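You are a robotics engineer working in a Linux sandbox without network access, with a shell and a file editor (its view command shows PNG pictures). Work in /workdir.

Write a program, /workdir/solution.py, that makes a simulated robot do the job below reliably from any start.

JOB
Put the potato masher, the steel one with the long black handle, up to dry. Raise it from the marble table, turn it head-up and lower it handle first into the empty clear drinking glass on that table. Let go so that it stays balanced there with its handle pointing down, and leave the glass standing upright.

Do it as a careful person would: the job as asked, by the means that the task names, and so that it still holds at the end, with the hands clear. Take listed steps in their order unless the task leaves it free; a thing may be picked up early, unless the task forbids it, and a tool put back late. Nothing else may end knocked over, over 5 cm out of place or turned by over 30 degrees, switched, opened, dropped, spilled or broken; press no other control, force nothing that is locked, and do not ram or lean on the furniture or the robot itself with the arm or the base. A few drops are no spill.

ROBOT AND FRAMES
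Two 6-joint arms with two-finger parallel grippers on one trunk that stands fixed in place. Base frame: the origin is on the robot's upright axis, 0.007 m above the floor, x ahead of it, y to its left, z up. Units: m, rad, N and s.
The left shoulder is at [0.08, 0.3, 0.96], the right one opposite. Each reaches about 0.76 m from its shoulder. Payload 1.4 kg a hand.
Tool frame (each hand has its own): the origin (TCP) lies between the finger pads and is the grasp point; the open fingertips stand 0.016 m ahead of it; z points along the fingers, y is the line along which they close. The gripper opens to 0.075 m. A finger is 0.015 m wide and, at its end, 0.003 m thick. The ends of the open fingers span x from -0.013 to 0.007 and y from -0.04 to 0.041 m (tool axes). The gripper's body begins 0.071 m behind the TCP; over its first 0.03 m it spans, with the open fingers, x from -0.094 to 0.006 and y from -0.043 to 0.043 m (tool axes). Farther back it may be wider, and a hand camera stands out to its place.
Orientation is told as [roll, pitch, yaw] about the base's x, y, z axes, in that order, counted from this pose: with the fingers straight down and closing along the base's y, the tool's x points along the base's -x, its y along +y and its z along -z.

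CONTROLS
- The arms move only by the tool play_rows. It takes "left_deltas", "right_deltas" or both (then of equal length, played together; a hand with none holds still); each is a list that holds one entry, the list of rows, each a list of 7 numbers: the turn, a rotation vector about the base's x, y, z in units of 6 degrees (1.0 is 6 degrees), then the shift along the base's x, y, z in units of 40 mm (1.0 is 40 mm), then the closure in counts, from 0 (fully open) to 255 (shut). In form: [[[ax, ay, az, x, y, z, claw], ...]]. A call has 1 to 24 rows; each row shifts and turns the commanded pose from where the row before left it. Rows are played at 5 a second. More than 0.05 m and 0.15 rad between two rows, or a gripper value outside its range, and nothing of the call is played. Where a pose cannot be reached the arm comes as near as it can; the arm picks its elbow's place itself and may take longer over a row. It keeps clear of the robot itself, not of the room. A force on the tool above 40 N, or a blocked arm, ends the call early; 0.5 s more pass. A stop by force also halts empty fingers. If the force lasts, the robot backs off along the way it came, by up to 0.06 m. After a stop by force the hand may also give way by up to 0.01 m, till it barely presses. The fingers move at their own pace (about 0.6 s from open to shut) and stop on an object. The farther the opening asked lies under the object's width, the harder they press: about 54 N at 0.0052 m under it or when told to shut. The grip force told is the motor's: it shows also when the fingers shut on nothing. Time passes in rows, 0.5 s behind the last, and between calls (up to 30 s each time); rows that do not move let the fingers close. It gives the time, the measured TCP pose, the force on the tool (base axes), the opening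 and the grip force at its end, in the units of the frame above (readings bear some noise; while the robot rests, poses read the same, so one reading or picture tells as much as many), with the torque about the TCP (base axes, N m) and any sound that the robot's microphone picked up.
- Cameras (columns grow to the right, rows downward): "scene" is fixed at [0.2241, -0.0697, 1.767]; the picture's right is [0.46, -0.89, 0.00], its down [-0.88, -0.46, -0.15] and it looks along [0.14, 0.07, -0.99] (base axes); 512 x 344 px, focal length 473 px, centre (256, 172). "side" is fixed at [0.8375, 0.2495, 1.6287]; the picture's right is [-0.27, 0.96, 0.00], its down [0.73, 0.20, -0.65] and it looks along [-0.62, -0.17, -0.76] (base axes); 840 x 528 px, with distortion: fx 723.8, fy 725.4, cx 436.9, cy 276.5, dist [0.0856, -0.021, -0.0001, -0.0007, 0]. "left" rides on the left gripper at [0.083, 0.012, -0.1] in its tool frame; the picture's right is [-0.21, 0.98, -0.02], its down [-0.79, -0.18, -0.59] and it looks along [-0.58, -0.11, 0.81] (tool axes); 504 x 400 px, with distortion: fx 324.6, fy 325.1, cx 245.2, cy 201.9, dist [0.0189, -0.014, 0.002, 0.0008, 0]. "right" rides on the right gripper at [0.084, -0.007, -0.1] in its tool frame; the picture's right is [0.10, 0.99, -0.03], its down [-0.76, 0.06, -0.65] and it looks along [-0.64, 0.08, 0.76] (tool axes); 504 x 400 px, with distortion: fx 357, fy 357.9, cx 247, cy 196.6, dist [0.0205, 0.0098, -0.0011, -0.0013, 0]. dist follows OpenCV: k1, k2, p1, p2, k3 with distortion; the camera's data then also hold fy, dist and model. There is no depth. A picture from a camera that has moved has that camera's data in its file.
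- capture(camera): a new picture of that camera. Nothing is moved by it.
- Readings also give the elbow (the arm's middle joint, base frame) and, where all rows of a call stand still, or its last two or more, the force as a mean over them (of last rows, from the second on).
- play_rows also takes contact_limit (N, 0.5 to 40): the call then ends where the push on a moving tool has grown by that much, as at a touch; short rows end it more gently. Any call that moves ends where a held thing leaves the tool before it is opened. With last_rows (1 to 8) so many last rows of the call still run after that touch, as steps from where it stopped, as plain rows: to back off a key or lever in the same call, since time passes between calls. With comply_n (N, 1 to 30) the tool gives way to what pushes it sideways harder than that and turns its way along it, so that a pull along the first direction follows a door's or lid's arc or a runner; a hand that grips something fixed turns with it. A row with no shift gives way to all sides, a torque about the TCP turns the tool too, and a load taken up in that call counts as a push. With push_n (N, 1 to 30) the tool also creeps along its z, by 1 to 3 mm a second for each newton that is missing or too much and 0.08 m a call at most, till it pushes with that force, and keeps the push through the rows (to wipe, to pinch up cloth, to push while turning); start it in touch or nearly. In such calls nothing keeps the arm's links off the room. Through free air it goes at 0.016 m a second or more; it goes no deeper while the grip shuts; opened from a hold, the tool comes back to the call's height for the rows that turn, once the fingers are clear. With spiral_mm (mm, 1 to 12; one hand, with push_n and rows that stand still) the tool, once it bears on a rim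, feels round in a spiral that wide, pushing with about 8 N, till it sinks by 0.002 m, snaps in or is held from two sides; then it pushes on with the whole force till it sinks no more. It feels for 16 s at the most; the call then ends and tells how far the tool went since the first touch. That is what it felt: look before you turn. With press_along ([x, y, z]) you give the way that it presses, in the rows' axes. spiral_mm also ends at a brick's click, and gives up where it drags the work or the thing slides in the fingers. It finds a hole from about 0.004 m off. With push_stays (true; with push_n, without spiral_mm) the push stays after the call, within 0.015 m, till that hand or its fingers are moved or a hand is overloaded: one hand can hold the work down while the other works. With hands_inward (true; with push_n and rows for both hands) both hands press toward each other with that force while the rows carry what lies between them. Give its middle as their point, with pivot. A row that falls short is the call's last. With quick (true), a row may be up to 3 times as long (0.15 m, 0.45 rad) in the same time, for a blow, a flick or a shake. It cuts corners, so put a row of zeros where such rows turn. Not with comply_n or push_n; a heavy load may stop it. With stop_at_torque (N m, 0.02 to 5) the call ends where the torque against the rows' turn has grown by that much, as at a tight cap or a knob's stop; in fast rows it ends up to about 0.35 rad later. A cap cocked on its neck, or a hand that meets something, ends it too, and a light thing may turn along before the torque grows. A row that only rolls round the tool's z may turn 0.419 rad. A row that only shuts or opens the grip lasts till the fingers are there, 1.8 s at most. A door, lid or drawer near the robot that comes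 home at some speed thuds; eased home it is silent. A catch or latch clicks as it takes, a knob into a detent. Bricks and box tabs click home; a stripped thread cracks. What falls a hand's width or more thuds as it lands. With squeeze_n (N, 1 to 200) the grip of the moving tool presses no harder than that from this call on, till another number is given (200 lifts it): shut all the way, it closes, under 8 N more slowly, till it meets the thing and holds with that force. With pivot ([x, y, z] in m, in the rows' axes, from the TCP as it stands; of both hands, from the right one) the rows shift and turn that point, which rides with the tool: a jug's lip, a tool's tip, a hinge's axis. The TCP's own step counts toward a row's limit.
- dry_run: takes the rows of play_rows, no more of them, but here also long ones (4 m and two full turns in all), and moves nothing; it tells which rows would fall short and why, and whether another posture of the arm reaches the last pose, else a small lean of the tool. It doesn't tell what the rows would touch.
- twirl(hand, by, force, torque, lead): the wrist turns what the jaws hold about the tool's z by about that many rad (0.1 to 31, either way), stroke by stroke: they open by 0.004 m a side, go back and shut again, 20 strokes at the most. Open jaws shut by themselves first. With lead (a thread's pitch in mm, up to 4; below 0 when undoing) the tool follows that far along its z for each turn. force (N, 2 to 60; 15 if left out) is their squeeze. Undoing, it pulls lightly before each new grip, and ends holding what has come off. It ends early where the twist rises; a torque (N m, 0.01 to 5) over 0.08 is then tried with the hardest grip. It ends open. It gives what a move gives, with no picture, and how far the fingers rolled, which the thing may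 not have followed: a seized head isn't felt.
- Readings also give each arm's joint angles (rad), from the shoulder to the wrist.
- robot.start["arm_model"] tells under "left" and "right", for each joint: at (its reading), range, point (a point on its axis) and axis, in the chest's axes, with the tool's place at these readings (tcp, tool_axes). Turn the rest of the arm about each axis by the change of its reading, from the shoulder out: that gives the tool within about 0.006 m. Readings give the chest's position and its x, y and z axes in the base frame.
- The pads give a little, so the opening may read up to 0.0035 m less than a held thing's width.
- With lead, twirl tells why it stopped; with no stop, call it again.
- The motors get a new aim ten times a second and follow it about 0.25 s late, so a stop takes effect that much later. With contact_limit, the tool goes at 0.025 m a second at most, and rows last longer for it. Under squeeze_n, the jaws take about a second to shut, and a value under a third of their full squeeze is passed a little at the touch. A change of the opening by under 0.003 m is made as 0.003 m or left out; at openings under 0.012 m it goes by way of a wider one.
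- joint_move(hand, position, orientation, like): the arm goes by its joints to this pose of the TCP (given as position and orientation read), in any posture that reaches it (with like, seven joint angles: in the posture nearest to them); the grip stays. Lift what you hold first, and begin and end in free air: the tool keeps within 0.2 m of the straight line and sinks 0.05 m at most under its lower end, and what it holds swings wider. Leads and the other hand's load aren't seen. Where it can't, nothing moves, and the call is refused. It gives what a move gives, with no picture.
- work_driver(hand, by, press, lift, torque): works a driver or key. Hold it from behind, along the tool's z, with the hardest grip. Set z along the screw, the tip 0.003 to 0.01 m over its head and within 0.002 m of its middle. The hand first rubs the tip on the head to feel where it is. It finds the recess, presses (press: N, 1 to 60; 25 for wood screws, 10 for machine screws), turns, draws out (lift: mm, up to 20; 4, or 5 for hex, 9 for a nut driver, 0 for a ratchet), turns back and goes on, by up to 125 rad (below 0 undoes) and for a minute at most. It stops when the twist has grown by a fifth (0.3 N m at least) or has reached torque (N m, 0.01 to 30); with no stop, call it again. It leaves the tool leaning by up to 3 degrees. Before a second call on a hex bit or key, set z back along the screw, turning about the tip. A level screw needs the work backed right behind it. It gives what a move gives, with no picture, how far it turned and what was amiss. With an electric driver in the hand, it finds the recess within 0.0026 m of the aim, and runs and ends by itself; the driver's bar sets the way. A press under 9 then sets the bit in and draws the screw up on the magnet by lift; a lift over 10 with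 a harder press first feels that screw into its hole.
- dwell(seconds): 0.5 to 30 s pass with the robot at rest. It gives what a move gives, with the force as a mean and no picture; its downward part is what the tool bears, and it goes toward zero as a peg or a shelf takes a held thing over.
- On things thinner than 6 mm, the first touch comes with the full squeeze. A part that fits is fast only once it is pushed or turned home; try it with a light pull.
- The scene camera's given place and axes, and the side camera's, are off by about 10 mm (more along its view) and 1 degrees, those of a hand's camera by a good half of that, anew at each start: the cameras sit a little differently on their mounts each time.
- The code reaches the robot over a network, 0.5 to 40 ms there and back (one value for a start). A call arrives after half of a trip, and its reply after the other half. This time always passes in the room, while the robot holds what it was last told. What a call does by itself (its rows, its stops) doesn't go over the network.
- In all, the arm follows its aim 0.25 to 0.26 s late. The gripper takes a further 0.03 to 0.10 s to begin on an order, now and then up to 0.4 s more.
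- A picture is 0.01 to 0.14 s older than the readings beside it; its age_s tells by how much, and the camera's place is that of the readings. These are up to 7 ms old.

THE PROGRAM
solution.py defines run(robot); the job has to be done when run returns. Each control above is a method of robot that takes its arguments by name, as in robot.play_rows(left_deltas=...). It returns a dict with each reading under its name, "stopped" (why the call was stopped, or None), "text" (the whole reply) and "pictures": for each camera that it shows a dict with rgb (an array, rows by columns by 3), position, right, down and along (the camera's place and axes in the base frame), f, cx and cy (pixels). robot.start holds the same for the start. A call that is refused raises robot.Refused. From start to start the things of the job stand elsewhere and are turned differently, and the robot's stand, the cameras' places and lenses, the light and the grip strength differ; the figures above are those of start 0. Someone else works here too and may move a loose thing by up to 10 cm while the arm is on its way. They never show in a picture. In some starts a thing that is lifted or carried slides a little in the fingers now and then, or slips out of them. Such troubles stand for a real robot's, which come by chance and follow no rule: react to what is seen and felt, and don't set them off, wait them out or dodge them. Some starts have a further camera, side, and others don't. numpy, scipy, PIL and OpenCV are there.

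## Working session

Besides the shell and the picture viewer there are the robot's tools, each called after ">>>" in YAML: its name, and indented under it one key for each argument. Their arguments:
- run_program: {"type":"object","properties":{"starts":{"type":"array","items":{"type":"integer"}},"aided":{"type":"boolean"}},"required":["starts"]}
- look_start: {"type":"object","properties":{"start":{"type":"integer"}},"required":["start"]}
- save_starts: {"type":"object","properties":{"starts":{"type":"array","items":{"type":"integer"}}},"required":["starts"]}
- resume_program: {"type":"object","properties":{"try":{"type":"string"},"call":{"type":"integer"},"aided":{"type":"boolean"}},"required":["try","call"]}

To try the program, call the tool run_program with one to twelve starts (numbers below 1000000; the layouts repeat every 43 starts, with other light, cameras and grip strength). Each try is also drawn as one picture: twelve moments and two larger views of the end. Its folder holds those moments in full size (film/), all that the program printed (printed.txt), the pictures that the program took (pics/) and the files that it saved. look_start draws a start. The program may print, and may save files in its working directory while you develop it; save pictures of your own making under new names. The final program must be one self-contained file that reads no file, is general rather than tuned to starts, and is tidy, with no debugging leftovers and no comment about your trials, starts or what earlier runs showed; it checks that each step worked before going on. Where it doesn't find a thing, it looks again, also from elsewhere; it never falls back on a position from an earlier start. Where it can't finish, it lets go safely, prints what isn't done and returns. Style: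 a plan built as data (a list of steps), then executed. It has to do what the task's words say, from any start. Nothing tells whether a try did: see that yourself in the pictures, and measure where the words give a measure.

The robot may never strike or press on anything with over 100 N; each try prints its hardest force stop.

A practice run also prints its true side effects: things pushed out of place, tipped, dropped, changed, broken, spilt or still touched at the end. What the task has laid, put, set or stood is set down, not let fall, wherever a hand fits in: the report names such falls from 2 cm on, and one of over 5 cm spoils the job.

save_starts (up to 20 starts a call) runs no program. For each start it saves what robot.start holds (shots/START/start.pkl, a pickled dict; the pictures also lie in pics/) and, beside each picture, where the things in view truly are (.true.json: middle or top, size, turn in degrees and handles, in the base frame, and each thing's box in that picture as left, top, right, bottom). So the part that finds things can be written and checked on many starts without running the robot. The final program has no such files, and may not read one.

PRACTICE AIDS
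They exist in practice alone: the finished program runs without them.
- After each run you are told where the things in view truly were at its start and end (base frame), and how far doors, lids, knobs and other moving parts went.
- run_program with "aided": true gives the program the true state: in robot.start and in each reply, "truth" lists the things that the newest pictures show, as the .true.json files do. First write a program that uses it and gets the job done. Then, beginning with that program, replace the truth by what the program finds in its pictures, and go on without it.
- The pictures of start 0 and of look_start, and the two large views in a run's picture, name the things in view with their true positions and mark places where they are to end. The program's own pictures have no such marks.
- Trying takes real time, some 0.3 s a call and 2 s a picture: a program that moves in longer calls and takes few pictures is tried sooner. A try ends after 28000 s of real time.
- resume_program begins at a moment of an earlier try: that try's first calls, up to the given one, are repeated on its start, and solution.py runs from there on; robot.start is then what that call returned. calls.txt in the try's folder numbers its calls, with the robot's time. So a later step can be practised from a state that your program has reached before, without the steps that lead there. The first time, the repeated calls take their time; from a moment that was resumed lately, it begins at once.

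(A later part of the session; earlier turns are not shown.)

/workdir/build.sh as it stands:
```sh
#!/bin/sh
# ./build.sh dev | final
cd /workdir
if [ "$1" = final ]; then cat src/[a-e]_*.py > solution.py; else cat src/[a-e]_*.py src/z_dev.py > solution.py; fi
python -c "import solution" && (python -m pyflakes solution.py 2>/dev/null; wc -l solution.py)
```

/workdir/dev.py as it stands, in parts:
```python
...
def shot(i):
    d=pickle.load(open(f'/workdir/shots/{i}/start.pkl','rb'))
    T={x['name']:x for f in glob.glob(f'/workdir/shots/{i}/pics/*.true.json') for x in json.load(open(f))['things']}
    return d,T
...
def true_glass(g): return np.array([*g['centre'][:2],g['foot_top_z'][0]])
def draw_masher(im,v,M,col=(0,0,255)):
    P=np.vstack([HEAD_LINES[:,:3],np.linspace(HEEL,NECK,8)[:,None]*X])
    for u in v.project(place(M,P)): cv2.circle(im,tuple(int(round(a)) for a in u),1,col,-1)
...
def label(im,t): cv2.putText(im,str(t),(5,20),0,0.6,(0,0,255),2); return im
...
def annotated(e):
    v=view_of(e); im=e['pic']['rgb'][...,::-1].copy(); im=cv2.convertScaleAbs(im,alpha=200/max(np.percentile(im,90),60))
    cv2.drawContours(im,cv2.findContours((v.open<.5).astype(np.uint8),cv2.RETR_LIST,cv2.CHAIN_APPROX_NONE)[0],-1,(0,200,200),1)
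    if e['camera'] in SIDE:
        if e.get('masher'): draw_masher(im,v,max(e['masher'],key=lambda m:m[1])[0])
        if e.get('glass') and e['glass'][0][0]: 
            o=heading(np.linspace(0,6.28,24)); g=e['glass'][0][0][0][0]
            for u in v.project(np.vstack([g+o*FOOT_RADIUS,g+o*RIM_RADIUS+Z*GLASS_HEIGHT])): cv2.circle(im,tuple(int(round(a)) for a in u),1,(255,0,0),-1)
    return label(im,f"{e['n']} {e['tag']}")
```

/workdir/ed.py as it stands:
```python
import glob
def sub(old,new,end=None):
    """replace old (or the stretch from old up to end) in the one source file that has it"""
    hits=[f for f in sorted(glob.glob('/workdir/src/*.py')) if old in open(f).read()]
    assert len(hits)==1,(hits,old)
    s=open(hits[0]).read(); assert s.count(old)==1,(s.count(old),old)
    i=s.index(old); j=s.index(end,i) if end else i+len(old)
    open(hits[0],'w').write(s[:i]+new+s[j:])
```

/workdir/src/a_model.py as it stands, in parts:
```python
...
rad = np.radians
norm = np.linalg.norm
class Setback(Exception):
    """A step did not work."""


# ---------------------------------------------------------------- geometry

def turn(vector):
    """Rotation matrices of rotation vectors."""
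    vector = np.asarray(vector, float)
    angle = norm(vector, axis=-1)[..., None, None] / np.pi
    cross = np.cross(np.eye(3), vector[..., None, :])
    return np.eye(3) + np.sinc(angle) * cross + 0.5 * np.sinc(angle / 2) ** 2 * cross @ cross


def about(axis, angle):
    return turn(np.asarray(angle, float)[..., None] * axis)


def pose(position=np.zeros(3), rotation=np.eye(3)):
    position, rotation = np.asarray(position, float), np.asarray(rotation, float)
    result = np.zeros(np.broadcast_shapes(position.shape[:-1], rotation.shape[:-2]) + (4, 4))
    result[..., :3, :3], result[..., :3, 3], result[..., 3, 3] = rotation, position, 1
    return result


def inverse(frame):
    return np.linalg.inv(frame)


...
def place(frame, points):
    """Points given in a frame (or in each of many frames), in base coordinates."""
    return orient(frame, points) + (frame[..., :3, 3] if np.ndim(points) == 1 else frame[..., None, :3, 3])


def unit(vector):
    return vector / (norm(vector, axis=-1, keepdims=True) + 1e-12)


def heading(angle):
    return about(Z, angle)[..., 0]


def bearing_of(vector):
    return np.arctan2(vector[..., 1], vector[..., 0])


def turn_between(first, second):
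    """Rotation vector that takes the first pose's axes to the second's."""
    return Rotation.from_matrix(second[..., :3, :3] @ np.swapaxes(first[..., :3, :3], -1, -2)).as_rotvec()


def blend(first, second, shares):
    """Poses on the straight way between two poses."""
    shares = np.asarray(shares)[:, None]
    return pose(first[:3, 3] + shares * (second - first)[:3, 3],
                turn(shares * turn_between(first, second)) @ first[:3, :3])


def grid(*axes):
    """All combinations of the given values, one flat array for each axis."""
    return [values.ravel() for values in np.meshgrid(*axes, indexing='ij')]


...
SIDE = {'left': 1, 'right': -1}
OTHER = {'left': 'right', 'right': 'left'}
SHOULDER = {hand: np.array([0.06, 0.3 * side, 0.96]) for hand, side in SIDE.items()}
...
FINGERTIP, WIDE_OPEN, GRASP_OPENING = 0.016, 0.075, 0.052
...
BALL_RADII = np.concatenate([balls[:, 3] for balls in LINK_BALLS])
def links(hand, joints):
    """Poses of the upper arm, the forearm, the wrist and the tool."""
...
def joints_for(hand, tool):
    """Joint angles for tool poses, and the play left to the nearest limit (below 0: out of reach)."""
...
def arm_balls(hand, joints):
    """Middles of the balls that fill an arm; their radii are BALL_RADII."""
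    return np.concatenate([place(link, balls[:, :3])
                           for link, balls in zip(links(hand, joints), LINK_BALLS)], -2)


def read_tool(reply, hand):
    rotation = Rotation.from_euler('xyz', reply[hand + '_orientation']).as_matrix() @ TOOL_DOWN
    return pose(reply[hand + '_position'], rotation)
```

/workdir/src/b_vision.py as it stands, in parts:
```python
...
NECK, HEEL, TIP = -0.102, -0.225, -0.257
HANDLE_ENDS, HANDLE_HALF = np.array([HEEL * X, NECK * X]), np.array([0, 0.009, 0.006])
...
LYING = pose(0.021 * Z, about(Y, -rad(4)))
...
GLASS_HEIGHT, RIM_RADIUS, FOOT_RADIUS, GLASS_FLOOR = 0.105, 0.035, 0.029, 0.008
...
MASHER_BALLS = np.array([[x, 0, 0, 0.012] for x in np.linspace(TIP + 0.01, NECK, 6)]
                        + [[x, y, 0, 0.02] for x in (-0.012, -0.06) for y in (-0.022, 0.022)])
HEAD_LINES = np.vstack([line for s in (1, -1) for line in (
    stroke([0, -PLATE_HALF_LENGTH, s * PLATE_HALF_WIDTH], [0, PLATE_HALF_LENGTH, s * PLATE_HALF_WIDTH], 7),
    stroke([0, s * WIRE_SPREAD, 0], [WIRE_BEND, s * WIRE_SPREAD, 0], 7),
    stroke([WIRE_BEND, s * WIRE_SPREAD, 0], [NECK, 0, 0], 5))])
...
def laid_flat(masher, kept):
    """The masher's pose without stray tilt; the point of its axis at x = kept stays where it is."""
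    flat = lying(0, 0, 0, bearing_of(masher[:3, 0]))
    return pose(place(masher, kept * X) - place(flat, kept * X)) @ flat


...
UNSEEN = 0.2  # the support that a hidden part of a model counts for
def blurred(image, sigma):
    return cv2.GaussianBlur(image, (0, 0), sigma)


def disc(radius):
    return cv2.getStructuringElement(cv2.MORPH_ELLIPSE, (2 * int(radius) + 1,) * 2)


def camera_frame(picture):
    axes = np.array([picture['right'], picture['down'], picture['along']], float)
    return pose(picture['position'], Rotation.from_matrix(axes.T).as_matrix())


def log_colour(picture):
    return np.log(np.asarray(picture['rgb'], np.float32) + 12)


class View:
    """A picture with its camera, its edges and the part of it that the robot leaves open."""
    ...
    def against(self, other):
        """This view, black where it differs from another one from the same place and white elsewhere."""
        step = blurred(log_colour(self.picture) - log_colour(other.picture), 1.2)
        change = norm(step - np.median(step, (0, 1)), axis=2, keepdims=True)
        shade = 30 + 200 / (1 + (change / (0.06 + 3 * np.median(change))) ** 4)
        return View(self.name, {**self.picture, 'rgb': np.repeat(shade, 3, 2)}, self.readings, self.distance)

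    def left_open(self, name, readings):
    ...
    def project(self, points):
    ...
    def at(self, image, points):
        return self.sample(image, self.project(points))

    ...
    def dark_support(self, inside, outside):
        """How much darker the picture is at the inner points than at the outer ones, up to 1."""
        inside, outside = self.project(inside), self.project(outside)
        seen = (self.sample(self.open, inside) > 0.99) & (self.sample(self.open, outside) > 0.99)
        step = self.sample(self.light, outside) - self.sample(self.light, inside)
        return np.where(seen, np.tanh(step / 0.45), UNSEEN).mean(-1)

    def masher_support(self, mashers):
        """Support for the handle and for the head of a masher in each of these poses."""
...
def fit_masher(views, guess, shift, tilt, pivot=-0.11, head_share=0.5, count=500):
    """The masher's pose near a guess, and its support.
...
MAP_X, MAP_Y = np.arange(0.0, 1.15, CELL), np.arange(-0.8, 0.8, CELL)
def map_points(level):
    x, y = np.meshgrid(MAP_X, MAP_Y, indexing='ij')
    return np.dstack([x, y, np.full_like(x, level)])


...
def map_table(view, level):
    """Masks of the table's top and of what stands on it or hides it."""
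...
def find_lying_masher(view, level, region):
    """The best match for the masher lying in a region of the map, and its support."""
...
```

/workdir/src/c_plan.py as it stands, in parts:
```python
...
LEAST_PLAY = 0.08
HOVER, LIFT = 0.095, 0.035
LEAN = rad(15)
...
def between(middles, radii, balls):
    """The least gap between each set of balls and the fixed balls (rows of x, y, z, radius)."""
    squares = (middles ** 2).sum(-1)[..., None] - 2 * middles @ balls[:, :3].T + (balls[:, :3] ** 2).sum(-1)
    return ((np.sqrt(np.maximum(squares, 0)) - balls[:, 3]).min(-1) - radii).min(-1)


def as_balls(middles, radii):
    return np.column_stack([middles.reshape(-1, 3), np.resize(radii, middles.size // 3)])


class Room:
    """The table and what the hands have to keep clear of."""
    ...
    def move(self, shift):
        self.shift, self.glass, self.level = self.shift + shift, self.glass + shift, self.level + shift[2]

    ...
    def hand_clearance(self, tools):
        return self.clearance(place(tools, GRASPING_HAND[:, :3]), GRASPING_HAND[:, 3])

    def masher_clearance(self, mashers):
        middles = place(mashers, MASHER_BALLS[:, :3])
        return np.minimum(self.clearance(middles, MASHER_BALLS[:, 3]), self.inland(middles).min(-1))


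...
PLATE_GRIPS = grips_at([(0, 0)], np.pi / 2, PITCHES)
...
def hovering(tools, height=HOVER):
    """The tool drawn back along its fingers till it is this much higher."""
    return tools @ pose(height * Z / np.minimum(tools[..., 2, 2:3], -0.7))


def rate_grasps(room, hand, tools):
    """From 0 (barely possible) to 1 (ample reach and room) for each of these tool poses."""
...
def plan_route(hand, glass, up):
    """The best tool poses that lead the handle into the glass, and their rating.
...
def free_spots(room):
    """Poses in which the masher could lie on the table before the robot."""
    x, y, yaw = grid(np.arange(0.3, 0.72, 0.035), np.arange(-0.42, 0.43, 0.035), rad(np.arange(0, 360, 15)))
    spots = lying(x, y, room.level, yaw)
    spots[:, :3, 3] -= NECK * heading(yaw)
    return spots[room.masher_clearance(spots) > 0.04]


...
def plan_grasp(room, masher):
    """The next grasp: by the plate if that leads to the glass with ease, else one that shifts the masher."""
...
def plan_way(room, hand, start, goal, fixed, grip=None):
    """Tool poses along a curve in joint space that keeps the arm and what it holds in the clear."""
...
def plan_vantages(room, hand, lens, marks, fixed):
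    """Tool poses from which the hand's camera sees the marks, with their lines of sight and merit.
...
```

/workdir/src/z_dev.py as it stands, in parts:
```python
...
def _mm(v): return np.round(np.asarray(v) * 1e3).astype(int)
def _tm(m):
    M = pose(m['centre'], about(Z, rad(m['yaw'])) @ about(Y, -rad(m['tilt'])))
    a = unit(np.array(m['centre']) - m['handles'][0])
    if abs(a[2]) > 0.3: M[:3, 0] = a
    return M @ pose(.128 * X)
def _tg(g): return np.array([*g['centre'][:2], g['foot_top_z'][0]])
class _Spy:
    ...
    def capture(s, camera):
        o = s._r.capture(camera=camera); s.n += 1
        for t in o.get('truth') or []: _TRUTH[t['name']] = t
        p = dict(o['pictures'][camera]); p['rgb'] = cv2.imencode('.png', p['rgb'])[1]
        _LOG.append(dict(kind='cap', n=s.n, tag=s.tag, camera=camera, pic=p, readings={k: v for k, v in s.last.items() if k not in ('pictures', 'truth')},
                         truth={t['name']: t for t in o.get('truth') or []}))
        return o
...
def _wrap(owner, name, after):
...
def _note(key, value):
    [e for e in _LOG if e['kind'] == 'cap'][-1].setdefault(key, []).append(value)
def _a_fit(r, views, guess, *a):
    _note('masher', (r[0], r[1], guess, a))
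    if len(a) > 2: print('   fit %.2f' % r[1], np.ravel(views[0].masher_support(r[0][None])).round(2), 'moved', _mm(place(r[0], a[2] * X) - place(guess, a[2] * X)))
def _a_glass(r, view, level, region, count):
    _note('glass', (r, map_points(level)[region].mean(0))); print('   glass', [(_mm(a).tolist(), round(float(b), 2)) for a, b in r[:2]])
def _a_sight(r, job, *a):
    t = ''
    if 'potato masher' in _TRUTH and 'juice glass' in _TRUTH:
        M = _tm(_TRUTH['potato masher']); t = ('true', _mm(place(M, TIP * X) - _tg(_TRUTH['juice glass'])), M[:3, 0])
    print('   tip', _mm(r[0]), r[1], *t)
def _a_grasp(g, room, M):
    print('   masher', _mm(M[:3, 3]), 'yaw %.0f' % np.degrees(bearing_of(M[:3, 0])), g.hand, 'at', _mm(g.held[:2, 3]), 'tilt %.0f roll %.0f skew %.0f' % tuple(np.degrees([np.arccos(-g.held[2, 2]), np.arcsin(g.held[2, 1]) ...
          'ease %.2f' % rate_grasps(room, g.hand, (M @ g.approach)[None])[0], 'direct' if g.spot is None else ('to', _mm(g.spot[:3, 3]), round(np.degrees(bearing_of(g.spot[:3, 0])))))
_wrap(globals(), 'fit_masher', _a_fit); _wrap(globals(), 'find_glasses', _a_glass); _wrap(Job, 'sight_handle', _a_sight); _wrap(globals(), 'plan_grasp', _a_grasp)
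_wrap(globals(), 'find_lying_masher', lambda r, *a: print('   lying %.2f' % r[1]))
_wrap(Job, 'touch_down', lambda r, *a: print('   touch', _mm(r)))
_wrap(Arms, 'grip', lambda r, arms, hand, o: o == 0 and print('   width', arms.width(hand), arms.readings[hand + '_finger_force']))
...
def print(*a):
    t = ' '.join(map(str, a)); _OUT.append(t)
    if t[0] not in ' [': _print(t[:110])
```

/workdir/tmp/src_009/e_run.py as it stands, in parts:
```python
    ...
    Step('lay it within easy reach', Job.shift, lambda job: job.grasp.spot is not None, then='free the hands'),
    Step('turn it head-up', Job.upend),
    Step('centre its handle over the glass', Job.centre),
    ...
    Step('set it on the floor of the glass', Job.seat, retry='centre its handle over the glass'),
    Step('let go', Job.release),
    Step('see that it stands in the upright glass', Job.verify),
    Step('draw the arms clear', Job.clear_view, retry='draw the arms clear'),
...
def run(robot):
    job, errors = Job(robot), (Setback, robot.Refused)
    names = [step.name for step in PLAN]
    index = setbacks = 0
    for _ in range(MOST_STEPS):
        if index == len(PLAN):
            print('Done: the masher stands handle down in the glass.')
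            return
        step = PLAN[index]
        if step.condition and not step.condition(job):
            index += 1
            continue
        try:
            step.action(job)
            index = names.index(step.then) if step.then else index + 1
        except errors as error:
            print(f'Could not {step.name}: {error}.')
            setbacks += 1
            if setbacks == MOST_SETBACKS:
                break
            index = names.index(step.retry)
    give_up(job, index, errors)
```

```bash
cd /workdir && cat > tmp/e4.py <<'EOF'
import sys; sys.path.insert(0,'/workdir')
from ed import sub
# ---- vision
sub('''    def against(self, other):''','''    def against(self, other):
        """This view, white where it agrees with another one from the same place and dark where it differs."""
        here, there = (blurred(log_colour(view.picture), 0.9) for view in (self, other))
        there += np.median(here - there, (0, 1))
        excess = np.maximum(here - cv2.dilate(there, disc(1)), cv2.erode(there, disc(1)) - here)
        shade = 255 * np.exp(-3 * norm(np.maximum(excess, 0) + 0.1 * np.abs(here - there), axis=2, keepdims=True))
        changes = View(self.name, {**self.picture, 'rgb': np.repeat(shade, 3, 2)}, self.readings, self.distance)
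        changes.frame = self.frame
        return changes

    def level_by(self, glass):
        """Turn the camera so that the glass, seen in this pose, stands upright. Returns the glass's spot."""
        righting = pose(self.eye, glass[:3, :3].T) @ pose(-self.eye)
        self.frame, self.is_level = righting @ self.frame, True
        return place(righting, glass[:3, 3])

''','''    def left_open(self''')
sub('''        self.frame = camera_frame(picture)
''','''        self.frame, self.is_level = camera_frame(picture), name not in SIDE
''')
sub('''(0.005, 0.005, 0.025, rad(4), rad(4)) if view.name in SIDE else (0.003, 0.003, 0.012, 0, 0)''','''(0.003, 0.003, 0.012, 0, 0) if view.is_level else (0.005, 0.005, 0.025, rad(4), rad(4))''')
sub('''        handle = 0.15 * self.dark_support(spine[:, :1]''','''        near = np.cross(axis, across[:, :1]) * np.sign(((self.eye - spine[:, :1]) * axis).sum(-1, keepdims=True))
        end = spine[:, :1] - 0.005 * axis + near * norm(near @ mashers[:, :3, :3] * HANDLE_HALF, axis=-1, keepdims=True)
        steps = np.array([[0.003], [0.007]]) * axis
        handle = 0.15 * self.dark_support(end + steps, end - steps)
''','''        handle += 0.05''')
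sub('''    def glass_support(self, glasses):''','''    def head_match(self, masher):
        """Support for as much of the masher's head as is in view."""
        share = self.at(self.open, place(masher, HEAD_LINES[:, :3])).mean()
        return UNSEEN + (self.masher_support(masher[None])[1][0] - UNSEEN) / max(share, 0.5)

    def glass_support(self, glasses):''')
sub('''def find_glasses(view''','''def find_standing_masher(view, foot):
    """The best match for the masher standing in the glass, and its support."""
    bearing, lean, spin = grid(rad(np.arange(0, 360, 6)), rad([0, 12, 20, 24, 28]), rad(np.arange(0, 180, 20)))
    axes = about(Z, bearing) @ about(Y, lean - np.pi / 2) @ about(X, spin)
    guesses = pose(foot + GLASS_FLOOR * Z - 0.052 * lean[:, None] * heading(bearing), axes) @ pose(-TIP * X)
    guess = guesses[np.argmax(np.dot([0.7, 0.3], view.masher_support(guesses)))]
    return fit_masher([view], guess, (0.004, 0.004, 0.006), rad([12, 3, 3]), -0.16, 0.3)


def find_glasses(view''')
# ---- planning
sub('''LEAN = rad(15)
''','''LEAN, TIP_ASIDE = rad(19), 0.02  # about as the masher comes to rest in the glass
''')
sub('''def plan_route(hand, glass, up):''','''def plan_stations(hand, glass, held):
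    """The best poses of the masher, from the foot of the glass, on its way in, and their rating.

    Its tip is over the rim, deep in the glass, beside the wall and at last on the floor. It ends
    leaning with the handle's narrow side at the rim: let go upright, it would fall against the rim
    and tip the glass.
    """
    swing, entry, side = grid(rad(np.arange(-60, 61, 15)), rad([0, 7, 13]), [1, -1])
    outward = bearing_of(glass - SHOULDER[hand])
    upright = about(Y, -np.pi / 2)
    upright = about(Z, outward + swing - bearing_of(upright @ held[:3, 2])) @ upright
    lean_way = side[:, None] * upright[..., 1]
    reaching, leaning = entry[:, None] * np.cross(heading(outward), Z), LEAN * np.cross(Z, lean_way)
    tips = [(GLASS_HEIGHT + 0.045) * Z, 0.05 * Z, 0.035 * Z - 0.8 * TIP_ASIDE * lean_way,
            GLASS_FLOOR * Z - TIP_ASIDE * lean_way]
    tilts = turn([reaching, reaching / 2, leaning, leaning])
    stations = np.array([pose(tip, tilt @ upright) @ pose(-TIP * X) for tip, tilt in zip(tips, tilts)])
    tools = pose(glass) @ stations @ held
    play = joints_for(hand, np.concatenate([tools, tools[-1:] @ WITHDRAWAL]))[1].min(0)
    rating = np.minimum((play - LEAST_PLAY) / 0.25, 1)
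    slipping_out = np.maximum((lean_way * tools[0, :, :3, 2]).sum(1), 0)
    rating *= np.where(rating > 0, 1 - 0.2 * np.abs(swing) - 1.5 * entry - 0.5 * slipping_out, 1)
    return stations[:, rating.argmax()], rating.max()


def rate_plate_grasps(room, mashers):
    """Ratings, by hand, masher pose and grip, for taking the masher by its plate to the glass."""
    ratings = []
    for hand in SIDE:
        onward = [plan_stations(hand, room.glass, held)[1] for held in PLATE_GRIPS.held]
''','''        rating = rate_grasps(room, hand, mashers[:, None]''')
sub('''HOVER, LIFT = 0.095, 0.035
''','''HOVER, LIFT, WITHDRAWAL = 0.095, 0.035, pose(-0.08 * Z)
''')
sub('''    bearing, slope, distance, roll = grid(''','''    bearing, slope, distance, roll, dip = grid(rad(np.arange(0, 360, 10)), rad([30, 40, 50, 62]),
                                               [0.28, 0.35, 0.43], rad(np.arange(0, 360, 20)), rad([10, 20]))
    axes = about(Z, bearing) @ about(Y, slope + np.pi / 2) @ about(Z, roll)
    cameras = pose(marks.mean(0) - distance[:, None] * axes[..., 2], axes @ about(X, -dip))
''','''    tools = cameras @ inverse(view.frame)''')
EOF
python tmp/e4.py
cat > src/d_job.py <<'EOF'
# ---------------------------------------------------------------- moving

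ROW_TURN, ROW_SHIFT = rad(6), 0.04  # the units of a row
BRISK, STEADY, SLOW, GENTLE = 0.035, 0.02, 0.01, 0.005  # the way gone in a row
PARKED = {hand: links(hand, [0.9 * side, -0.45, 2.05, 1.0, 0, 0])[-1] for hand, side in SIDE.items()}


class Arms:
    """Moves the arms. Rows are counted from the measured pose, so each move makes up for the sag so far."""

    def __init__(self, robot):
        self.robot, self.readings = robot, robot.start
        self.claw = dict.fromkeys(SIDE, 0)

    def tool(self, hand):
        return read_tool(self.readings, hand)

    def width(self, hand):
        return self.readings[hand + '_width']

    def balls(self, hand, tools=None):
        tools = self.tool(hand) if tools is None else tools
        return as_balls(arm_balls(hand, joints_for(hand, tools)[0]), BALL_RADII)

    def come_to_rest(self):
        self.readings = self.robot.dwell(seconds=1.0)

    def play(self, hand, steps):
        rows = [[*map(float, step), self.claw[hand]] for step in steps]
        self.readings = self.robot.play_rows(**{hand + '_deltas': [rows]})
        return self.readings['stopped']

    def grip(self, hand, opening):
        claw = round(255 * (1 - opening / WIDE_OPEN))
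        if claw != self.claw[hand]:
            self.claw[hand] = claw
            self.play(hand, np.zeros((3, 6)))

    def follow(self, hand, way, pace):
        """Lead the tool along close-set poses. Returns why it was stopped, or None."""
        effort = np.maximum(norm(np.diff(way[:, :3, 3], axis=0), axis=1),
                            norm(turn_between(way[:-1], way[1:]), axis=1) / 3.3)
        done = np.concatenate([[0], np.cumsum(effort + 1e-9)])
        way = way[np.searchsorted(done, np.linspace(0, done[-1], int(done[-1] / pace) + 2))]
        steps = np.hstack([turn_between(way[:-1], way[1:]) / ROW_TURN, np.diff(way[:, :3, 3], axis=0) / ROW_SHIFT])
        for rows in np.array_split(np.arange(len(steps)), (len(steps) + 23) // 24):
            stopped = self.play(hand, steps[rows])
            if stopped:
                return stopped
            tool, aim = self.tool(hand), way[rows[-1] + 1]
            if norm((tool - aim)[:3, 3]) > 0.035 or norm(turn_between(tool, aim)) > 0.2:
                return 'the arm fell short'
        return None

    def line(self, hand, goal, pace):
        return self.follow(hand, blend(self.tool(hand), goal, np.linspace(0, 1, 200)), pace)

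    def settle(self, hand, goal, pace, point=np.zeros(3), within=0.004):
        """Go straight to a pose, and correct till this point of the tool is there."""
        for _ in range(4):
            tool = self.tool(hand)
            if norm(place(tool, point) - place(goal, point)) < within and norm(turn_between(tool, goal)) < 0.05:
                break
            stopped = self.line(hand, goal, pace)
            if stopped:
                return stopped
        return None

    def feel(self, hand, goal, pace):
        """Go straight toward a pose, step by step. True if the tool comes to bear on something.

        The force reading is mostly friction, so a touch is told by the soft arm no longer following.
        """
        start = self.tool(hand)
        length, ahead = norm((goal - start)[:3, 3]), unit((goal - start)[:3, 3])
        gone, lag, slack = 0, 0, 0.024
        while gone < length - pace / 2:
            on_line, onward = blend(start, goal, np.array([gone, gone + pace]) / length)
            stopped = self.line(hand, onward @ inverse(on_line) @ blend(self.tool(hand), on_line, [0.4])[0], BRISK)
            before, gone = gone, (self.tool(hand) - start)[:3, 3] @ ahead
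            lag, slack = (0, 0.011) if gone - before > 0.35 * pace else (lag + pace + before - gone, slack)
            if stopped or lag > slack:
                self.line(hand, pose(-0.7 * lag * ahead) @ self.tool(hand), BRISK)
                return True
        return False


# ---------------------------------------------------------------- the job

TABLE_GUESS = 0.76  # where the search begins; the hand's camera and the fingers find the true height
THINNEST_HOLD = 0.0006

# How the held masher is seen to be off from where it is believed, counted from the glass.
Sighting = namedtuple('Sighting', 'heel_error axis_error sight')


def ring(middle, radius, count):
    return middle + radius * heading(np.arange(count) * 2 * np.pi / count)


def parallax(sights, other):
    """The angle between lines of sight; a difference in their slopes counts for little."""
    return np.arccos(np.clip(unit(sights * [1, 1, 0.4]) @ unit(other * [1, 1, 0.4]), -1, 1))


def agree(sightings):
    """The errors of the heel and of the axis that best suit the sightings, and their discord."""
    heel_errors, axis_errors, sights = map(np.array, zip(*sightings))
    across = unit(np.cross(sights, Z))
    scales = np.stack([across / 0.002, np.cross(across, sights) / 0.004, sights / 0.03], 1)
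    heel = np.linalg.lstsq(np.vstack(scales), (scales @ heel_errors[..., None]).ravel(), rcond=None)[0]
    axis = np.linalg.solve(across.T @ across + 0.4 * np.eye(3), across.T @ (across * axis_errors).sum(1))
    return heel, axis, norm(scales @ (heel_errors - heel)[..., None])


def glass_near(view, foot, radius, least=0.55):
    """The spot of the glass within a radius of a guess, or None. The view is levelled by it."""
    matches = find_glasses(view, foot[2], norm(map_points(foot[2]) - foot, axis=-1) < radius, 3)
    return view.level_by(matches[0][0]) if matches and matches[0][1] > least else None


class Job:
    """What is known about the room, and the steps that work in it."""

    def __init__(self, robot):
        self.robot, self.arms = robot, Arms(robot)
        self.lenses = {hand: (View(hand, robot.start['pictures'][hand], robot.start, 1), self.arms.tool(hand))
                       for hand in SIDE}
        unknown = np.ones((len(MAP_X), len(MAP_Y)), bool)
        self.room = Room(TABLE_GUESS, unknown, unknown)
        self.offset = np.zeros(3)  # what the hands have found the scene camera to be off by
        self.masher = self.grasp = self.held = self.stations = self.backdrop = self.seen_foot = None
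        self.holding = self.in_glass = False

    @property
    def held_masher(self):
        return self.arms.tool(self.grasp.hand) @ inverse(self.held)

    @property
    def tip_in_hand(self):
        return place(inverse(self.held), TIP * X)

    @property
    def route(self):
        """The tool's poses at the stations, and after it has withdrawn."""
        tools = pose(self.room.glass) @ self.stations @ self.held
        return np.concatenate([tools, tools[-1:] @ WITHDRAWAL])

    def correct(self, shift):
        """Shift all that is known about the table's top."""
        self.offset = self.offset + shift
        self.room.move(shift)
        if self.grasp.spot is not None:
            self.grasp = self.grasp._replace(spot=pose(shift * [0.5, 0.5, 1]) @ self.grasp.spot)

    # Looking.

    def look(self, camera, distance):
        if camera in SIDE:
            self.arms.come_to_rest()
        view = View(camera, self.robot.capture(camera=camera)['pictures'][camera], self.arms.readings, distance)
        if camera == 'scene':
            view.frame[:3, 3] += self.offset
        self.check()
        return view

    def views_of(self, hand, marks, count, fixed=None):
        """Views of the marks by a hand's camera, each from another side."""
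        fixed = self.fixed_for(hand) if fixed is None else fixed
        tools, sights, merit = plan_vantages(self.room, hand, self.lenses[hand], marks, fixed)
        joints = joints_for(hand, tools)[0]
        apart = np.full(len(tools), rad(50))
        for _ in range(count):
            if not (apart > rad(12)).any():
                return
            effort = norm(joints - joints_for(hand, self.arms.tool(hand))[0], axis=1)
            best = np.argmax(np.where(apart > rad(12), merit + 2.5 * apart - 0.2 * effort, -np.inf))
            apart = np.minimum(apart, parallax(sights, sights[best]))
            try:
                way = plan_way(self.room, hand, self.arms.tool(hand), tools[best], self.fixed_for(hand))
            except Setback:
                continue
            if not (self.arms.follow(hand, way, BRISK) or self.arms.settle(hand, tools[best], BRISK, within=0.015)):
                yield self.look(hand, 0.42)

    def overviews(self, first):
        """Views in which to search the table: the fixed cameras, then the hands' cameras."""
        yield first
        if 'side' in self.robot.start['pictures']:
            yield self.look('side', 1.0)
        for hand, side in SIDE.items():
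            for x, y in ((0.45, 0.1), (0.68, 0.08), (0.55, 0.33)):
                yield from self.views_of(hand, ring([x, y * side, self.room.level], 0.16, 12), 1)
            self.park(hand)

    def sighting(self, views, believed, foot, spread):
        """The sighting of the held masher in views of what has changed, or None."""
        seen, _ = fit_masher(views, believed, (spread, spread, 0.01), rad([12, 3, 3]), -0.16, 0.3, 1200)
        seen, _ = fit_masher(views[:1], seen, (0.003, 0.003, 0.01), rad([5, 1.5, 1.5]), -0.16, 0.2)
        if views[0].masher_support(seen[None])[0] < 0.55:
            return None
        eye, heel = views[0].eye, place(believed, HEEL * X)
        seen_heel = eye + unit(place(seen, HEEL * X) - eye) * norm(heel - eye)
        return Sighting(seen_heel - heel, (seen - believed)[:3, 0], unit(foot + GLASS_HEIGHT * Z - eye))

    def sight_over_glass(self, view):
        """A sighting of the held masher, or None. It is told from the room behind it by moving it aside."""
        hand, masher = self.grasp.hand, self.held_masher
        self.seen_foot = glass_near(view, self.room.glass, 0.15)
        if self.seen_foot is None:
            return None
        tool = self.arms.tool(hand)
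        aside = pose(0.04 * np.outer([1, -1], unit(np.cross(Z, masher[:3, 3] - view.eye))) + 0.01 * Z) @ tool
        joints, play = joints_for(hand, aside)
        gap = between(arm_balls(hand, joints), BALL_RADII, self.arms.balls(view.name))
        self.check(self.arms.line(hand, aside[np.argmax(np.minimum(play, 4 * gap - 0.08))], SLOW))
        self.backdrop = self.look(view.name, view.distance)
        self.backdrop.frame = view.frame
        views = [view.against(self.backdrop), self.backdrop.against(view)]
        views[1].frame = tool @ inverse(self.arms.tool(hand)) @ view.frame
        self.check(self.arms.settle(hand, tool, SLOW, self.tip_in_hand, 0.01))
        sighting = self.sighting(views, masher, self.seen_foot, 0.024)
        return sighting and sighting._replace(heel_error=sighting.heel_error + self.room.glass - self.seen_foot)

    def measure_over_glass(self):
        """Set the beliefs about the glass and the grip right by two views from the free hand.

        Returns by how much the handle was off.
        """
        hand, foot, masher = self.grasp.hand, self.room.glass, self.held_masher
        marks = np.vstack([ring(foot, 0.05, 6), ring(foot + GLASS_HEIGHT * Z, 0.055, 8),
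                           ring(place(masher, HEEL * X), 0.04, 8), ring(place(masher, NECK * X), 0.03, 6)])
        fixed = np.vstack([self.fixed_for(OTHER[hand]), self.arms.balls(hand, self.route)])
        sightings = []
        for sighting in filter(None, map(self.sight_over_glass, self.views_of(OTHER[hand], marks, 6, fixed))):
            for earlier in reversed(sightings):
                heel_error, axis_error, discord = agree([earlier, sighting])
                if parallax(earlier.sight, sighting.sight) > rad(22) and discord < 3:
                    masher = self.held_masher
                    heel = place(masher, HEEL * X) + heel_error - foot
                    self.held = pose(rotation=turn(np.cross(axis_error @ masher[:3, :3], X))) @ self.held
                    self.room.glass = place(self.held_masher, HEEL * X) - heel
                    return norm(heel_error)
            sightings.append(sighting)
        raise Setback('the handle and the glass are not to be seen together')

    def measure_in_glass(self):
        """By how much the handle is off, across the view of the free hand, which has kept still."""
        view = self.look(self.backdrop.name, self.backdrop.distance)
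        view.frame, view.is_level = self.backdrop.frame, True
        foot = glass_near(view, self.seen_foot, 0.025, 0.45)
        if foot is None:
            raise Setback('the glass is not where it was')
        believed = pose(foot - self.room.glass) @ self.held_masher
        sighting = self.sighting([view.against(self.backdrop)], believed, foot, 0.008)
        if sighting is None:
            raise Setback('the handle is not to be seen in the glass')
        return sighting.heel_error

    # Moving.

    def check(self, stopped=None):
        if self.holding and self.arms.width(self.grasp.hand) < THINNEST_HOLD:
            self.holding = False
            raise Slip('the masher slipped from the fingers')
        if stopped:
            raise Setback(stopped)

    def fixed_for(self, hand):
        """Balls that this hand must go round: the other arm, and the masher where it is held or stands."""
        balls = [self.arms.balls(OTHER[hand])]
        if self.holding and hand != self.grasp.hand:
            balls.append(as_balls(place(self.held_masher, MASHER_BALLS[:, :3]), MASHER_BALLS[:, 3] + 0.01))
        elif self.in_glass and not self.holding:
            balls += [as_balls(ring(self.room.glass + height * Z, 0.45 * height - 0.03, 8), 0.05)
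                      for height in (0.13, 0.17, 0.21)]
        return np.vstack(balls)

    def travel(self, hand, goal):
        held = self.held if self.holding and hand == self.grasp.hand else None
        stopped = None
        for _ in range(2):
            way = plan_way(self.room, hand, self.arms.tool(hand), goal, self.fixed_for(hand), held)
            stopped = self.arms.follow(hand, way, BRISK if held is None else STEADY)
            self.check()
            if not stopped:
                break
        self.check(stopped)

    def park(self, hand):
        if norm((self.arms.tool(hand) - PARKED[hand])[:3, 3]) > 0.04:
            self.travel(hand, PARKED[hand])

    def steer(self, goal, stages=1):
        """Move the held masher straight to a pose."""
        hand = self.grasp.hand
        for aim in blend(self.arms.tool(hand), goal, np.arange(1, stages) / stages) if stages > 1 else []:
            self.check(self.arms.line(hand, aim, SLOW))
        self.check(self.arms.settle(hand, goal, SLOW, self.tip_in_hand, 0.005))

    def touch_down(self, hand, expected):
        """Lower the hand till it bears on something. Returns how far above the expected pose that is."""
        self.arms.feel(hand, pose(-0.04 * Z) @ expected, GENTLE)
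        self.check()
        return (self.arms.tool(hand) - expected)[2, 3]

    def lay_down(self):
        """Lower the level masher to the table, let go and draw the hand back."""
        hand = self.grasp.hand
        tool = self.arms.tool(hand)
        self.touch_down(hand, pose((self.room.level + FINGERTIP - tool[2, 3]) * Z) @ tool)
        self.holding = False
        self.arms.grip(hand, GRASP_OPENING)
        self.arms.line(hand, hovering(self.arms.tool(hand)), STEADY)

    def draw_out(self):
        """Raise the held masher straight up till its tip is clear of the rim."""
        rise = place(self.route[0], self.tip_in_hand)[2] - place(self.held_masher, TIP * X)[2]
        if rise > 0.015:
            self.steer(pose(rise * Z) @ self.arms.tool(self.grasp.hand), int(rise / 0.03) + 1)
        self.in_glass = False

    def plan_stations(self):
        self.stations, rating = plan_stations(self.grasp.hand, self.room.glass, self.held)
        if rating < -0.2:
            raise Setback('the glass is out of reach')

    # The steps.

    def free_hands(self):
        """Lay the masher back on the table if it is held."""
        if not self.holding:
            return
        hand, held = self.grasp.hand, self.grasp.held
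        self.park(OTHER[hand])
        if self.in_glass:
            self.draw_out()
        masher = self.held_masher
        if masher[2, 3] > self.room.level + 0.09 or self.room.masher_clearance(masher) < 0:
            spots = np.concatenate([[self.masher], free_spots(self.room)])
            merit = (rate_grasps(self.room, hand, spots @ held) - norm(spots - self.masher, axis=(1, 2)) / 4
                     + 10 * np.minimum(self.room.masher_clearance(spots), 0.07))
            over_spot = pose(LIFT * Z) @ spots[np.argmax(merit)] @ held
            self.travel(hand, over_spot)
            self.check(self.arms.settle(hand, over_spot, SLOW, within=0.01))
        self.lay_down()

    def clear_view(self):
        for hand in sorted(SIDE, key=lambda hand: self.grasp is not None and hand == self.grasp.hand):
            tool = self.arms.tool(hand)
            if tool[2, 3] < self.room.level + 0.08:
                self.arms.grip(hand, GRASP_OPENING)
                self.arms.line(hand, hovering(tool, self.room.level + 0.11 - tool[2, 3]), STEADY)
            self.park(hand)
            self.arms.grip(hand, WIDE_OPEN)

    def survey(self):
        level, known = TABLE_GUESS + self.offset[2], self.room.glass
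        scene = self.look('scene', 1.0)
        top, things = map_table(scene, level)
        cells = map_points(level)
        self.room = Room(level, top, things, known)
        in_reach = np.min([norm((cells - shoulder)[..., :2], axis=-1) for shoulder in SHOULDER.values()], 0) < 0.9
        region = in_reach & (cells[..., 0] > 0.2) & (top | (scene.at(scene.open, cells) < 0.5))

        def hidden_by(points, radii):
            shadows = scene.eye + (points - scene.eye) * (level - scene.eye[2]) / (points[:, 2:] - scene.eye[2])
            return between(cells[..., None, :], 0, as_balls(shadows, radii)) < 0

        for view in self.overviews(scene):
            masher, support = find_lying_masher(view, level, region)
            if support > 0.58 and not (self.in_glass and norm((place(masher, TIP * X) - known)[:2]) < 0.05):
                break
        else:
            raise Setback('the masher is not to be seen on the table')
        middle = place(masher, NECK * X)
        ray = middle - view.eye
        slide = ray * (level + place(LYING, NECK * X)[2] - middle[2]) / ray[2]
        self.masher, self.in_glass = pose(slide) @ laid_flat(masher, NECK), False
        under_masher = hidden_by(place(self.masher, MASHER_BALLS[:, :3]), MASHER_BALLS[:, 3] + 0.024)
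        glass = self.find_glass(scene, region & ~under_masher, known)
        under_glass = hidden_by(glass + np.linspace(0, GLASS_HEIGHT, 4)[:, None] * Z, RIM_RADIUS + 0.024)
        self.room = Room(level, top, things & ~under_masher & ~under_glass, glass)

    def find_glass(self, scene, region, known):
        """The first likely spot of the glass that is known already or that a hand's camera bears out."""
        level = self.room.level
        for view in self.overviews(scene):
            for glass, support in find_glasses(view, level, region, 4):
                if support < 0.5:
                    break
                ray = place(glass, GLASS_HEIGHT * Z) - view.eye
                foot = glass[:3, 3] + ray * (level - glass[2, 3]) / ray[2]
                if known is not None and norm((foot - known)[:2]) < 0.015:
                    return foot
                hand = min(SIDE, key=lambda hand: norm(foot - SHOULDER[hand]))
                self.room.glass = foot
                marks = np.vstack([ring(foot, 0.07, 8), ring(foot + GLASS_HEIGHT * Z, 0.07, 8)])
                if any(glass_near(near, foot, 0.07) is not None for near in self.views_of(hand, marks, 2)):
                    return foot
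        raise Setback('the glass is not to be seen')

    def approach(self):
        """Choose a grasp and bring the open fingers close over it, guided by the hand's camera."""
        self.grasp = plan_grasp(self.room, self.masher)
        hand, approach = self.grasp.hand, self.grasp.approach
        self.park(OTHER[hand])
        self.travel(hand, hovering(self.masher @ approach))
        self.sight_grasp(0.018)
        self.arms.grip(hand, GRASP_OPENING)
        self.check(self.arms.settle(hand, hovering(self.masher @ approach, 0.05), STEADY, within=0.008))
        self.sight_grasp(0.006)

    def sight_grasp(self, spread):
        hand, approach, _, _ = self.grasp
        along = approach[0, 3]
        view = self.look(hand, 0.2)
        masher, _ = fit_masher([view], self.masher, (spread, spread, 0.7 * spread), rad([3, 3, 3]), along, 0.5, 1200)
        if view.head_match(masher) < 0.66 and (along > NECK or view.masher_support(masher[None])[0] < 0.66):
            raise Setback('the masher is not where it was')
        self.correct(place(masher, along * X) - place(self.masher, along * X))
        self.masher = laid_flat(masher, along)
        tool = self.masher @ approach
        if joints_for(hand, tool)[1] < 0.02 or self.room.hand_clearance(tool) < 0.004:
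            raise Setback('this grasp is out of reach')

    def take(self):
        hand, approach, held, _ = self.grasp
        tool, by_handle = self.masher @ approach, held[0, 3] < NECK
        self.check(self.arms.settle(hand, pose(0.026 * Z) @ tool, SLOW))
        height = self.touch_down(hand, tool)
        if not -0.035 < height < 0.02:
            raise Setback('the fingers did not meet the table where it should be')
        self.correct(height * Z)
        if by_handle:
            self.arms.grip(hand, 0.032)
            self.touch_down(hand, tool)
        self.arms.grip(hand, 0)
        thinnest, thickest = (0.008, 0.026) if by_handle else (THINNEST_HOLD, 0.007)
        if not thinnest < self.arms.width(hand) < thickest:
            raise Setback('the fingers missed the masher')
        self.holding, self.held = True, held
        self.check(self.arms.settle(hand, pose(LIFT * Z) @ self.arms.tool(hand), SLOW, within=0.008))

    def shift(self):
        hand, _, held, spot = self.grasp
        self.check(self.arms.settle(hand, pose(LIFT * Z) @ spot @ held, SLOW, within=0.01))
        self.lay_down()

    def check_hold(self):
        view = self.look(self.grasp.hand, 0.15)
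        masher, _ = fit_masher([view], self.held_masher, (0.006, 0.006, 0.006), rad([6, 1.5, 1.5]), 0, 1)
        if view.head_match(masher) < 0.55:
            raise Setback('the plate does not sit square in the fingers')

    def upend(self):
        self.plan_stations()
        self.travel(self.grasp.hand, self.route[0])

    def centre(self):
        for _ in range(4):
            self.draw_out()
            self.steer(self.route[0])
            if self.measure_over_glass() < 0.014:
                self.steer(self.route[0])
                return
            self.plan_stations()
            swept = self.arms.balls(self.grasp.hand, blend(self.arms.tool(self.grasp.hand), self.route[0], [0.5, 1]))
            if between(swept[:, :3], swept[:, 3], self.arms.balls(OTHER[self.grasp.hand])) < 0.02:
                self.park(OTHER[self.grasp.hand])
        raise Setback('the handle does not come to rest over the glass')

    def enter(self):
        self.in_glass = True
        blocked = self.arms.feel(self.grasp.hand, self.route[1], SLOW)
        self.check('the handle met something on its way in' if blocked else None)
        error = self.measure_in_glass()
        if norm(error) > 0.018:
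            raise Setback('the handle is not where it should be in the glass')
        self.room.glass = self.room.glass - error

    def seat(self):
        self.steer(self.route[2], 5)
        self.touch_down(self.grasp.hand, self.route[3])
        tip = self.measure_in_glass() + place(self.held_masher, TIP * X) - self.room.glass
        if abs(tip[2] - GLASS_FLOOR) > 0.016 or norm(tip[:2]) > RIM_RADIUS:
            raise Setback('the handle is not on the floor of the glass')

    def release(self):
        """Open the fingers by degrees, so that the masher settles against the rim, and withdraw them."""
        hand = self.grasp.hand
        self.park(OTHER[hand])
        self.holding, tool = False, self.arms.tool(hand)
        for opening in (0.006, 0.01, 0.015, 0.022, 0.035, 0.06):
            self.arms.grip(hand, opening)
        for aim in blend(tool, tool @ WITHDRAWAL, [0.15, 0.35, 0.6, 1]):
            self.arms.line(hand, aim, GENTLE)

    def verify(self):
        foot = self.room.glass
        hand = min(SIDE, key=lambda hand: norm(foot - SHOULDER[hand]))
        marks = np.vstack([ring(foot + height * Z, 0.06, 8) for height in (0, 0.1, 0.2)])
        for view in itertools.chain([self.look('scene', 1.0)], self.views_of(hand, marks, 4)):
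            seen_foot = glass_near(view, foot, 0.08, 0.5)
            if seen_foot is not None and find_standing_masher(view, seen_foot)[1] > 0.55:
                return
        raise Setback('the masher is not to be seen standing in the glass')


EOF
python - <<'EOF'
from ed import sub
sub('''    """A step did not work."""
''','''    """A step did not work."""


class Slip(Setback):
    """The masher has left the fingers."""
''')
sub("""    Step('turn it head-up', Job.upend),""","""    Step('see that it sits in the fingers', Job.check_hold),
    Step('turn it head-up', Job.upend),""")
sub("""    Step('let go', Job.release),""","""    Step('let go', Job.release),
    Step('draw the hand away', Job.clear_view, retry='draw the hand away'),""")
sub("""            index = names.index(step.retry)""","""            index = names.index(step.retry)
            if isinstance(error, Slip):
                index = names.index('draw the hand away') if job.in_glass else 0""")
s=open('src/z_dev.py').read()
i=s.index("def _a_glass"); j=s.index("def _a_grasp")
s=s[:i]+'''def _a_glass(r, view, level, region, count):
    _note('glass', (r, map_points(level)[region].mean(0), view.frame.copy())); print('   glass', [(_mm(a[:3, 3]).tolist(), round(float(b), 2)) for a, b in r[:2]])
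def _true(job):
    """true tip from the glass and axis, carried from the last picture to now by the readings"""
    e = [e for e in _LOG if e['kind'] == 'cap'][-1]; T = e['truth']
    if 'potato masher' not in T or 'juice glass' not in T: return None
    h = job.grasp.hand; M = job.arms.tool(h) @ inverse(read_tool(e['readings'], h)) @ _tm(T['potato masher'])
    return place(M, TIP * X) - _tg(T['juice glass']), M[:3, 0], T['juice glass']['tilt']
def _report(job, what, extra=0):
    M = job.held_masher; tip = place(M, TIP * X) - job.room.glass + extra; t = _true(job)
    print('   %s tip' % what, _mm(tip), np.degrees(M[:2, 0]).round(), *(() if t is None else ('ERR', _mm(tip - t[0]), np.degrees(M[:2, 0] - t[1][:2]).round(), 'tilt', t[2])))
def _a_agree(r, s): print('   agree', _mm(r[0]), 'discord %.1f parallax %.0f' % (r[2], np.degrees(parallax(s[0].sight, s[1].sight))))
'''+s[j:]
s=s.replace("_wrap(Job, 'sight_handle', _a_sight); ","")
s=s.replace("_wrap(Job, 'touch_down'","""_wrap(Job, 'measure_over_glass', lambda r, job: _report(job, 'over')); _wrap(Job, 'measure_in_glass', lambda r, job: _report(job, 'in %s' % _mm(r), r)); _wrap(globals(), 'agree', _a_agree)
_wrap(View, 'head_match', lambda r, *a: print('   head %.2f' % r)); _wrap(globals(), 'find_standing_masher', lambda r, v, f: print('   standing %s %.2f lean %.0f' % (v.name, r[1], np.degrees(np.arccos(r[0][2, 0])))))
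_wrap(Job, 'touch_down'""")
s=s.replace("_note('masher', (r[0], r[1], guess, a))","_note('masher', (r[0], r[1], guess, a, views[0].frame.copy()))")
open('src/z_dev.py','w').write(s)
s=open('dev.py').read()
i=s.index("    if e['camera'] in SIDE:"); j=s.index("    return label(im,f\"{e['n']}")
s=s[:i]+'''    if e.get('masher'):
        m=e['masher'][-1] if e['tag']!='survey' else max(e['masher'],key=lambda m:m[1]); v.frame=m[4]; draw_masher(im,v,m[0])
    if e.get('glass') and e['glass'][0][0]:
        o=heading(np.linspace(0,6.28,24)); g=e['glass'][0][0][0][0]; v.frame=e['glass'][0][2]
        for u in v.project(place(g,np.vstack([o*FOOT_RADIUS,o*RIM_RADIUS+Z*GLASS_HEIGHT]))): cv2.circle(im,tuple(int(round(a)) for a in u),1,(255,0,0),-1)
'''+s[j:]
open('dev.py','w').write(s)
EOF
./build.sh dev; cat > tmp/t4.py <<'EOF'
exec(open('/workdir/dev.py').read())
np.set_printoptions(formatter={'float':lambda x:'%4.1f'%x})
for i in (0,5,6,11,16,13,17,18,21,25,32):
    d,T=shot(i); g=true_glass(T['juice glass']); t=time.time()
    for hand in SIDE: print(i,hand[0],'%.2f'%norm((g-SHOULDER[hand])[:2]),np.array([plan_stations(hand,g,h)[1] for h in PLATE_GRIPS.held]))
print(time.time()-t)
EOF
python tmp/t4.py; cat tmp/t3.py
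```

```text
1428 solution.py
0 l 0.50 [ 0.9  1.0  0.5  0.4  0.5  0.5  0.9  1.0  0.5  0.7  0.7  0.6]
0 r 0.43 [ 0.8  0.7  0.5  0.7  0.7  0.6  0.8  0.9  0.4  0.5  0.5  0.6]
5 l 0.72 [ 0.5  0.8  0.8  0.8  0.8  0.7  0.5  0.8  0.8  0.8  0.8  0.7]
5 r 0.53 [ 0.9  1.0  0.7  0.7  0.7  0.6  0.9  1.0  0.7  0.7  0.7  0.6]
6 l 0.63 [ 0.9  1.0  1.0  0.9  0.5  0.5  0.9  1.0  1.0  0.8  0.6  0.6]
6 r 0.43 [ 0.9  0.9  0.5  0.7  0.7  0.6  0.9  0.9  0.5  0.7  0.7  0.6]
11 l 0.69 [ 0.9  0.9  0.9  0.9  0.9  0.7  0.9  0.9  0.9  0.9  0.9  0.5]
11 r 0.44 [ 0.9  0.9  0.5  0.7  0.7  0.6  0.9  0.9  0.5  0.7  0.7  0.6]
16 l 0.58 [ 0.9  1.0  0.9  0.4  0.5  0.5  0.9  1.0  0.8  0.6  0.7  0.6]
16 r 0.44 [ 0.8  0.9  0.5  0.7  0.7  0.6  0.8  0.9  0.5  0.7  0.7  0.6]
13 l 0.64 [ 0.9  1.0  1.0  0.9  0.6  0.6  0.9  1.0  1.0  0.9  0.6  0.6]
13 r 0.67 [ 0.9  1.0  1.0  1.0  0.8  0.5  0.9  1.0  1.0  1.0  0.8  0.5]
17 l 0.65 [ 0.9  1.0  1.0  0.9  0.6  0.5  0.9  1.0  1.0  0.9  0.6  0.5]
17 r 0.77 [ 0.3  0.2  0.1  0.4  0.4  0.5  0.3  0.2  0.1  0.4  0.4  0.5]
18 l 0.77 [ 0.3  0.2  0.1  0.3  0.3  0.4  0.3  0.2  0.1  0.3  0.3  0.4]
18 r 0.69 [ 0.9  1.0  1.0  1.0  0.9  0.5  0.9  1.0  1.0  1.0  0.9  0.5]
21 l 0.69 [ 0.9  1.0  1.0  1.0  0.9  0.6  0.9  1.0  1.0  1.0  0.9  0.6]
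21 r 0.77 [ 0.3  0.2  0.1  0.3  0.4  0.4  0.3  0.2  0.1  0.3  0.4  0.4]
25 l 0.73 [ 0.4  0.8  0.8  0.8  0.8  0.7  0.4  0.8  0.8  0.8  0.8  0.6]
25 r 0.48 [ 0.9  0.9  0.5  0.7  0.7  0.6  0.9  0.9  0.5  0.7  0.7  0.6]
32 l 0.77 [ 0.3  0.2  0.1  0.4  0.4  0.5  0.3  0.2  0.1  0.4  0.4  0.5]
32 r 0.66 [ 0.9  1.0  1.0  1.0  0.7  0.5  0.9  1.0  1.0  1.0  0.7  0.5]
0.012220144271850586
exec(open('/workdir/dev.py').read())
rng=np.random.default_rng(int(sys.argv[1])); N=int(sys.argv[2]); stats={}
for i in range(33):
    d,T=shot(i)
    tools={h:read_tool(d,h) for h in SIDE}
    v=View('scene',d['pictures']['scene'],tools,1.0)
    top,things=map_table(v,.76); P=map_points(.76)
    M0=laid_flat(true_masher(T['potato masher']),0); gt=true_glass(T['juice glass'])
    things[:]=False
    if 'ladle' in T:
        l=T['ladle']; Q=(P-l['centre'])@about(Z,rad(l['yaw'])); things=((abs(Q[...,0])<.155)&(abs(Q[...,1])<.015))|(np.hypot(Q[...,0]-.12,Q[...,1])<.045)
    top=depth_in(top)>-.03
    room=Room(gt[2],top,things); room.glass=gt
    for n in range(N):
      Mt=M0
      while n:
        c=place(M0,-.16*X)*[1,1,0]; Mt=pose(c+[*rng.normal(0,.025,2),0],about(Z,rng.uniform(0,6.3)))@pose(-c)@M0
        if room.masher_clearance(Mt)>.025: break
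      txt=f'{i}.{n} h {place(Mt,-.16*X)[:2]} yaw {np.degrees(bearing_of(Mt[:3,0])):.0f} g {gt[:2]} rad {[round(float(norm((place(Mt,-.16*X)-SHOULDER[h])[:2])),2) for h in SIDE]}'; t0=time.time()
      try:
        for k in range(4):
          g=plan_grasp(room,Mt)
          if g.spot is None: break
          txt+=f' | {g.hand[0]} x{g.held[0,3]:.2f} p{np.degrees(np.arccos(-g.held[2,2])):.0f} r{np.degrees(np.arcsin(g.held[2,1])):.0f} s{np.degrees(turn_between(g.held,g.approach)[2]):.0f} e{rate_grasps(room,g.hand,(Mt@g.approach)[None])[0]:.2f}'; Mt=g.spot
      except Setback as e: txt+=' FAIL'; k='fail'
      stats[k]=stats.get(k,0)+1
      if k not in(0,1) or (n==0 and k): print(txt,'%.1fs'%(time.time()-t0),flush=True)
print(stats)
```

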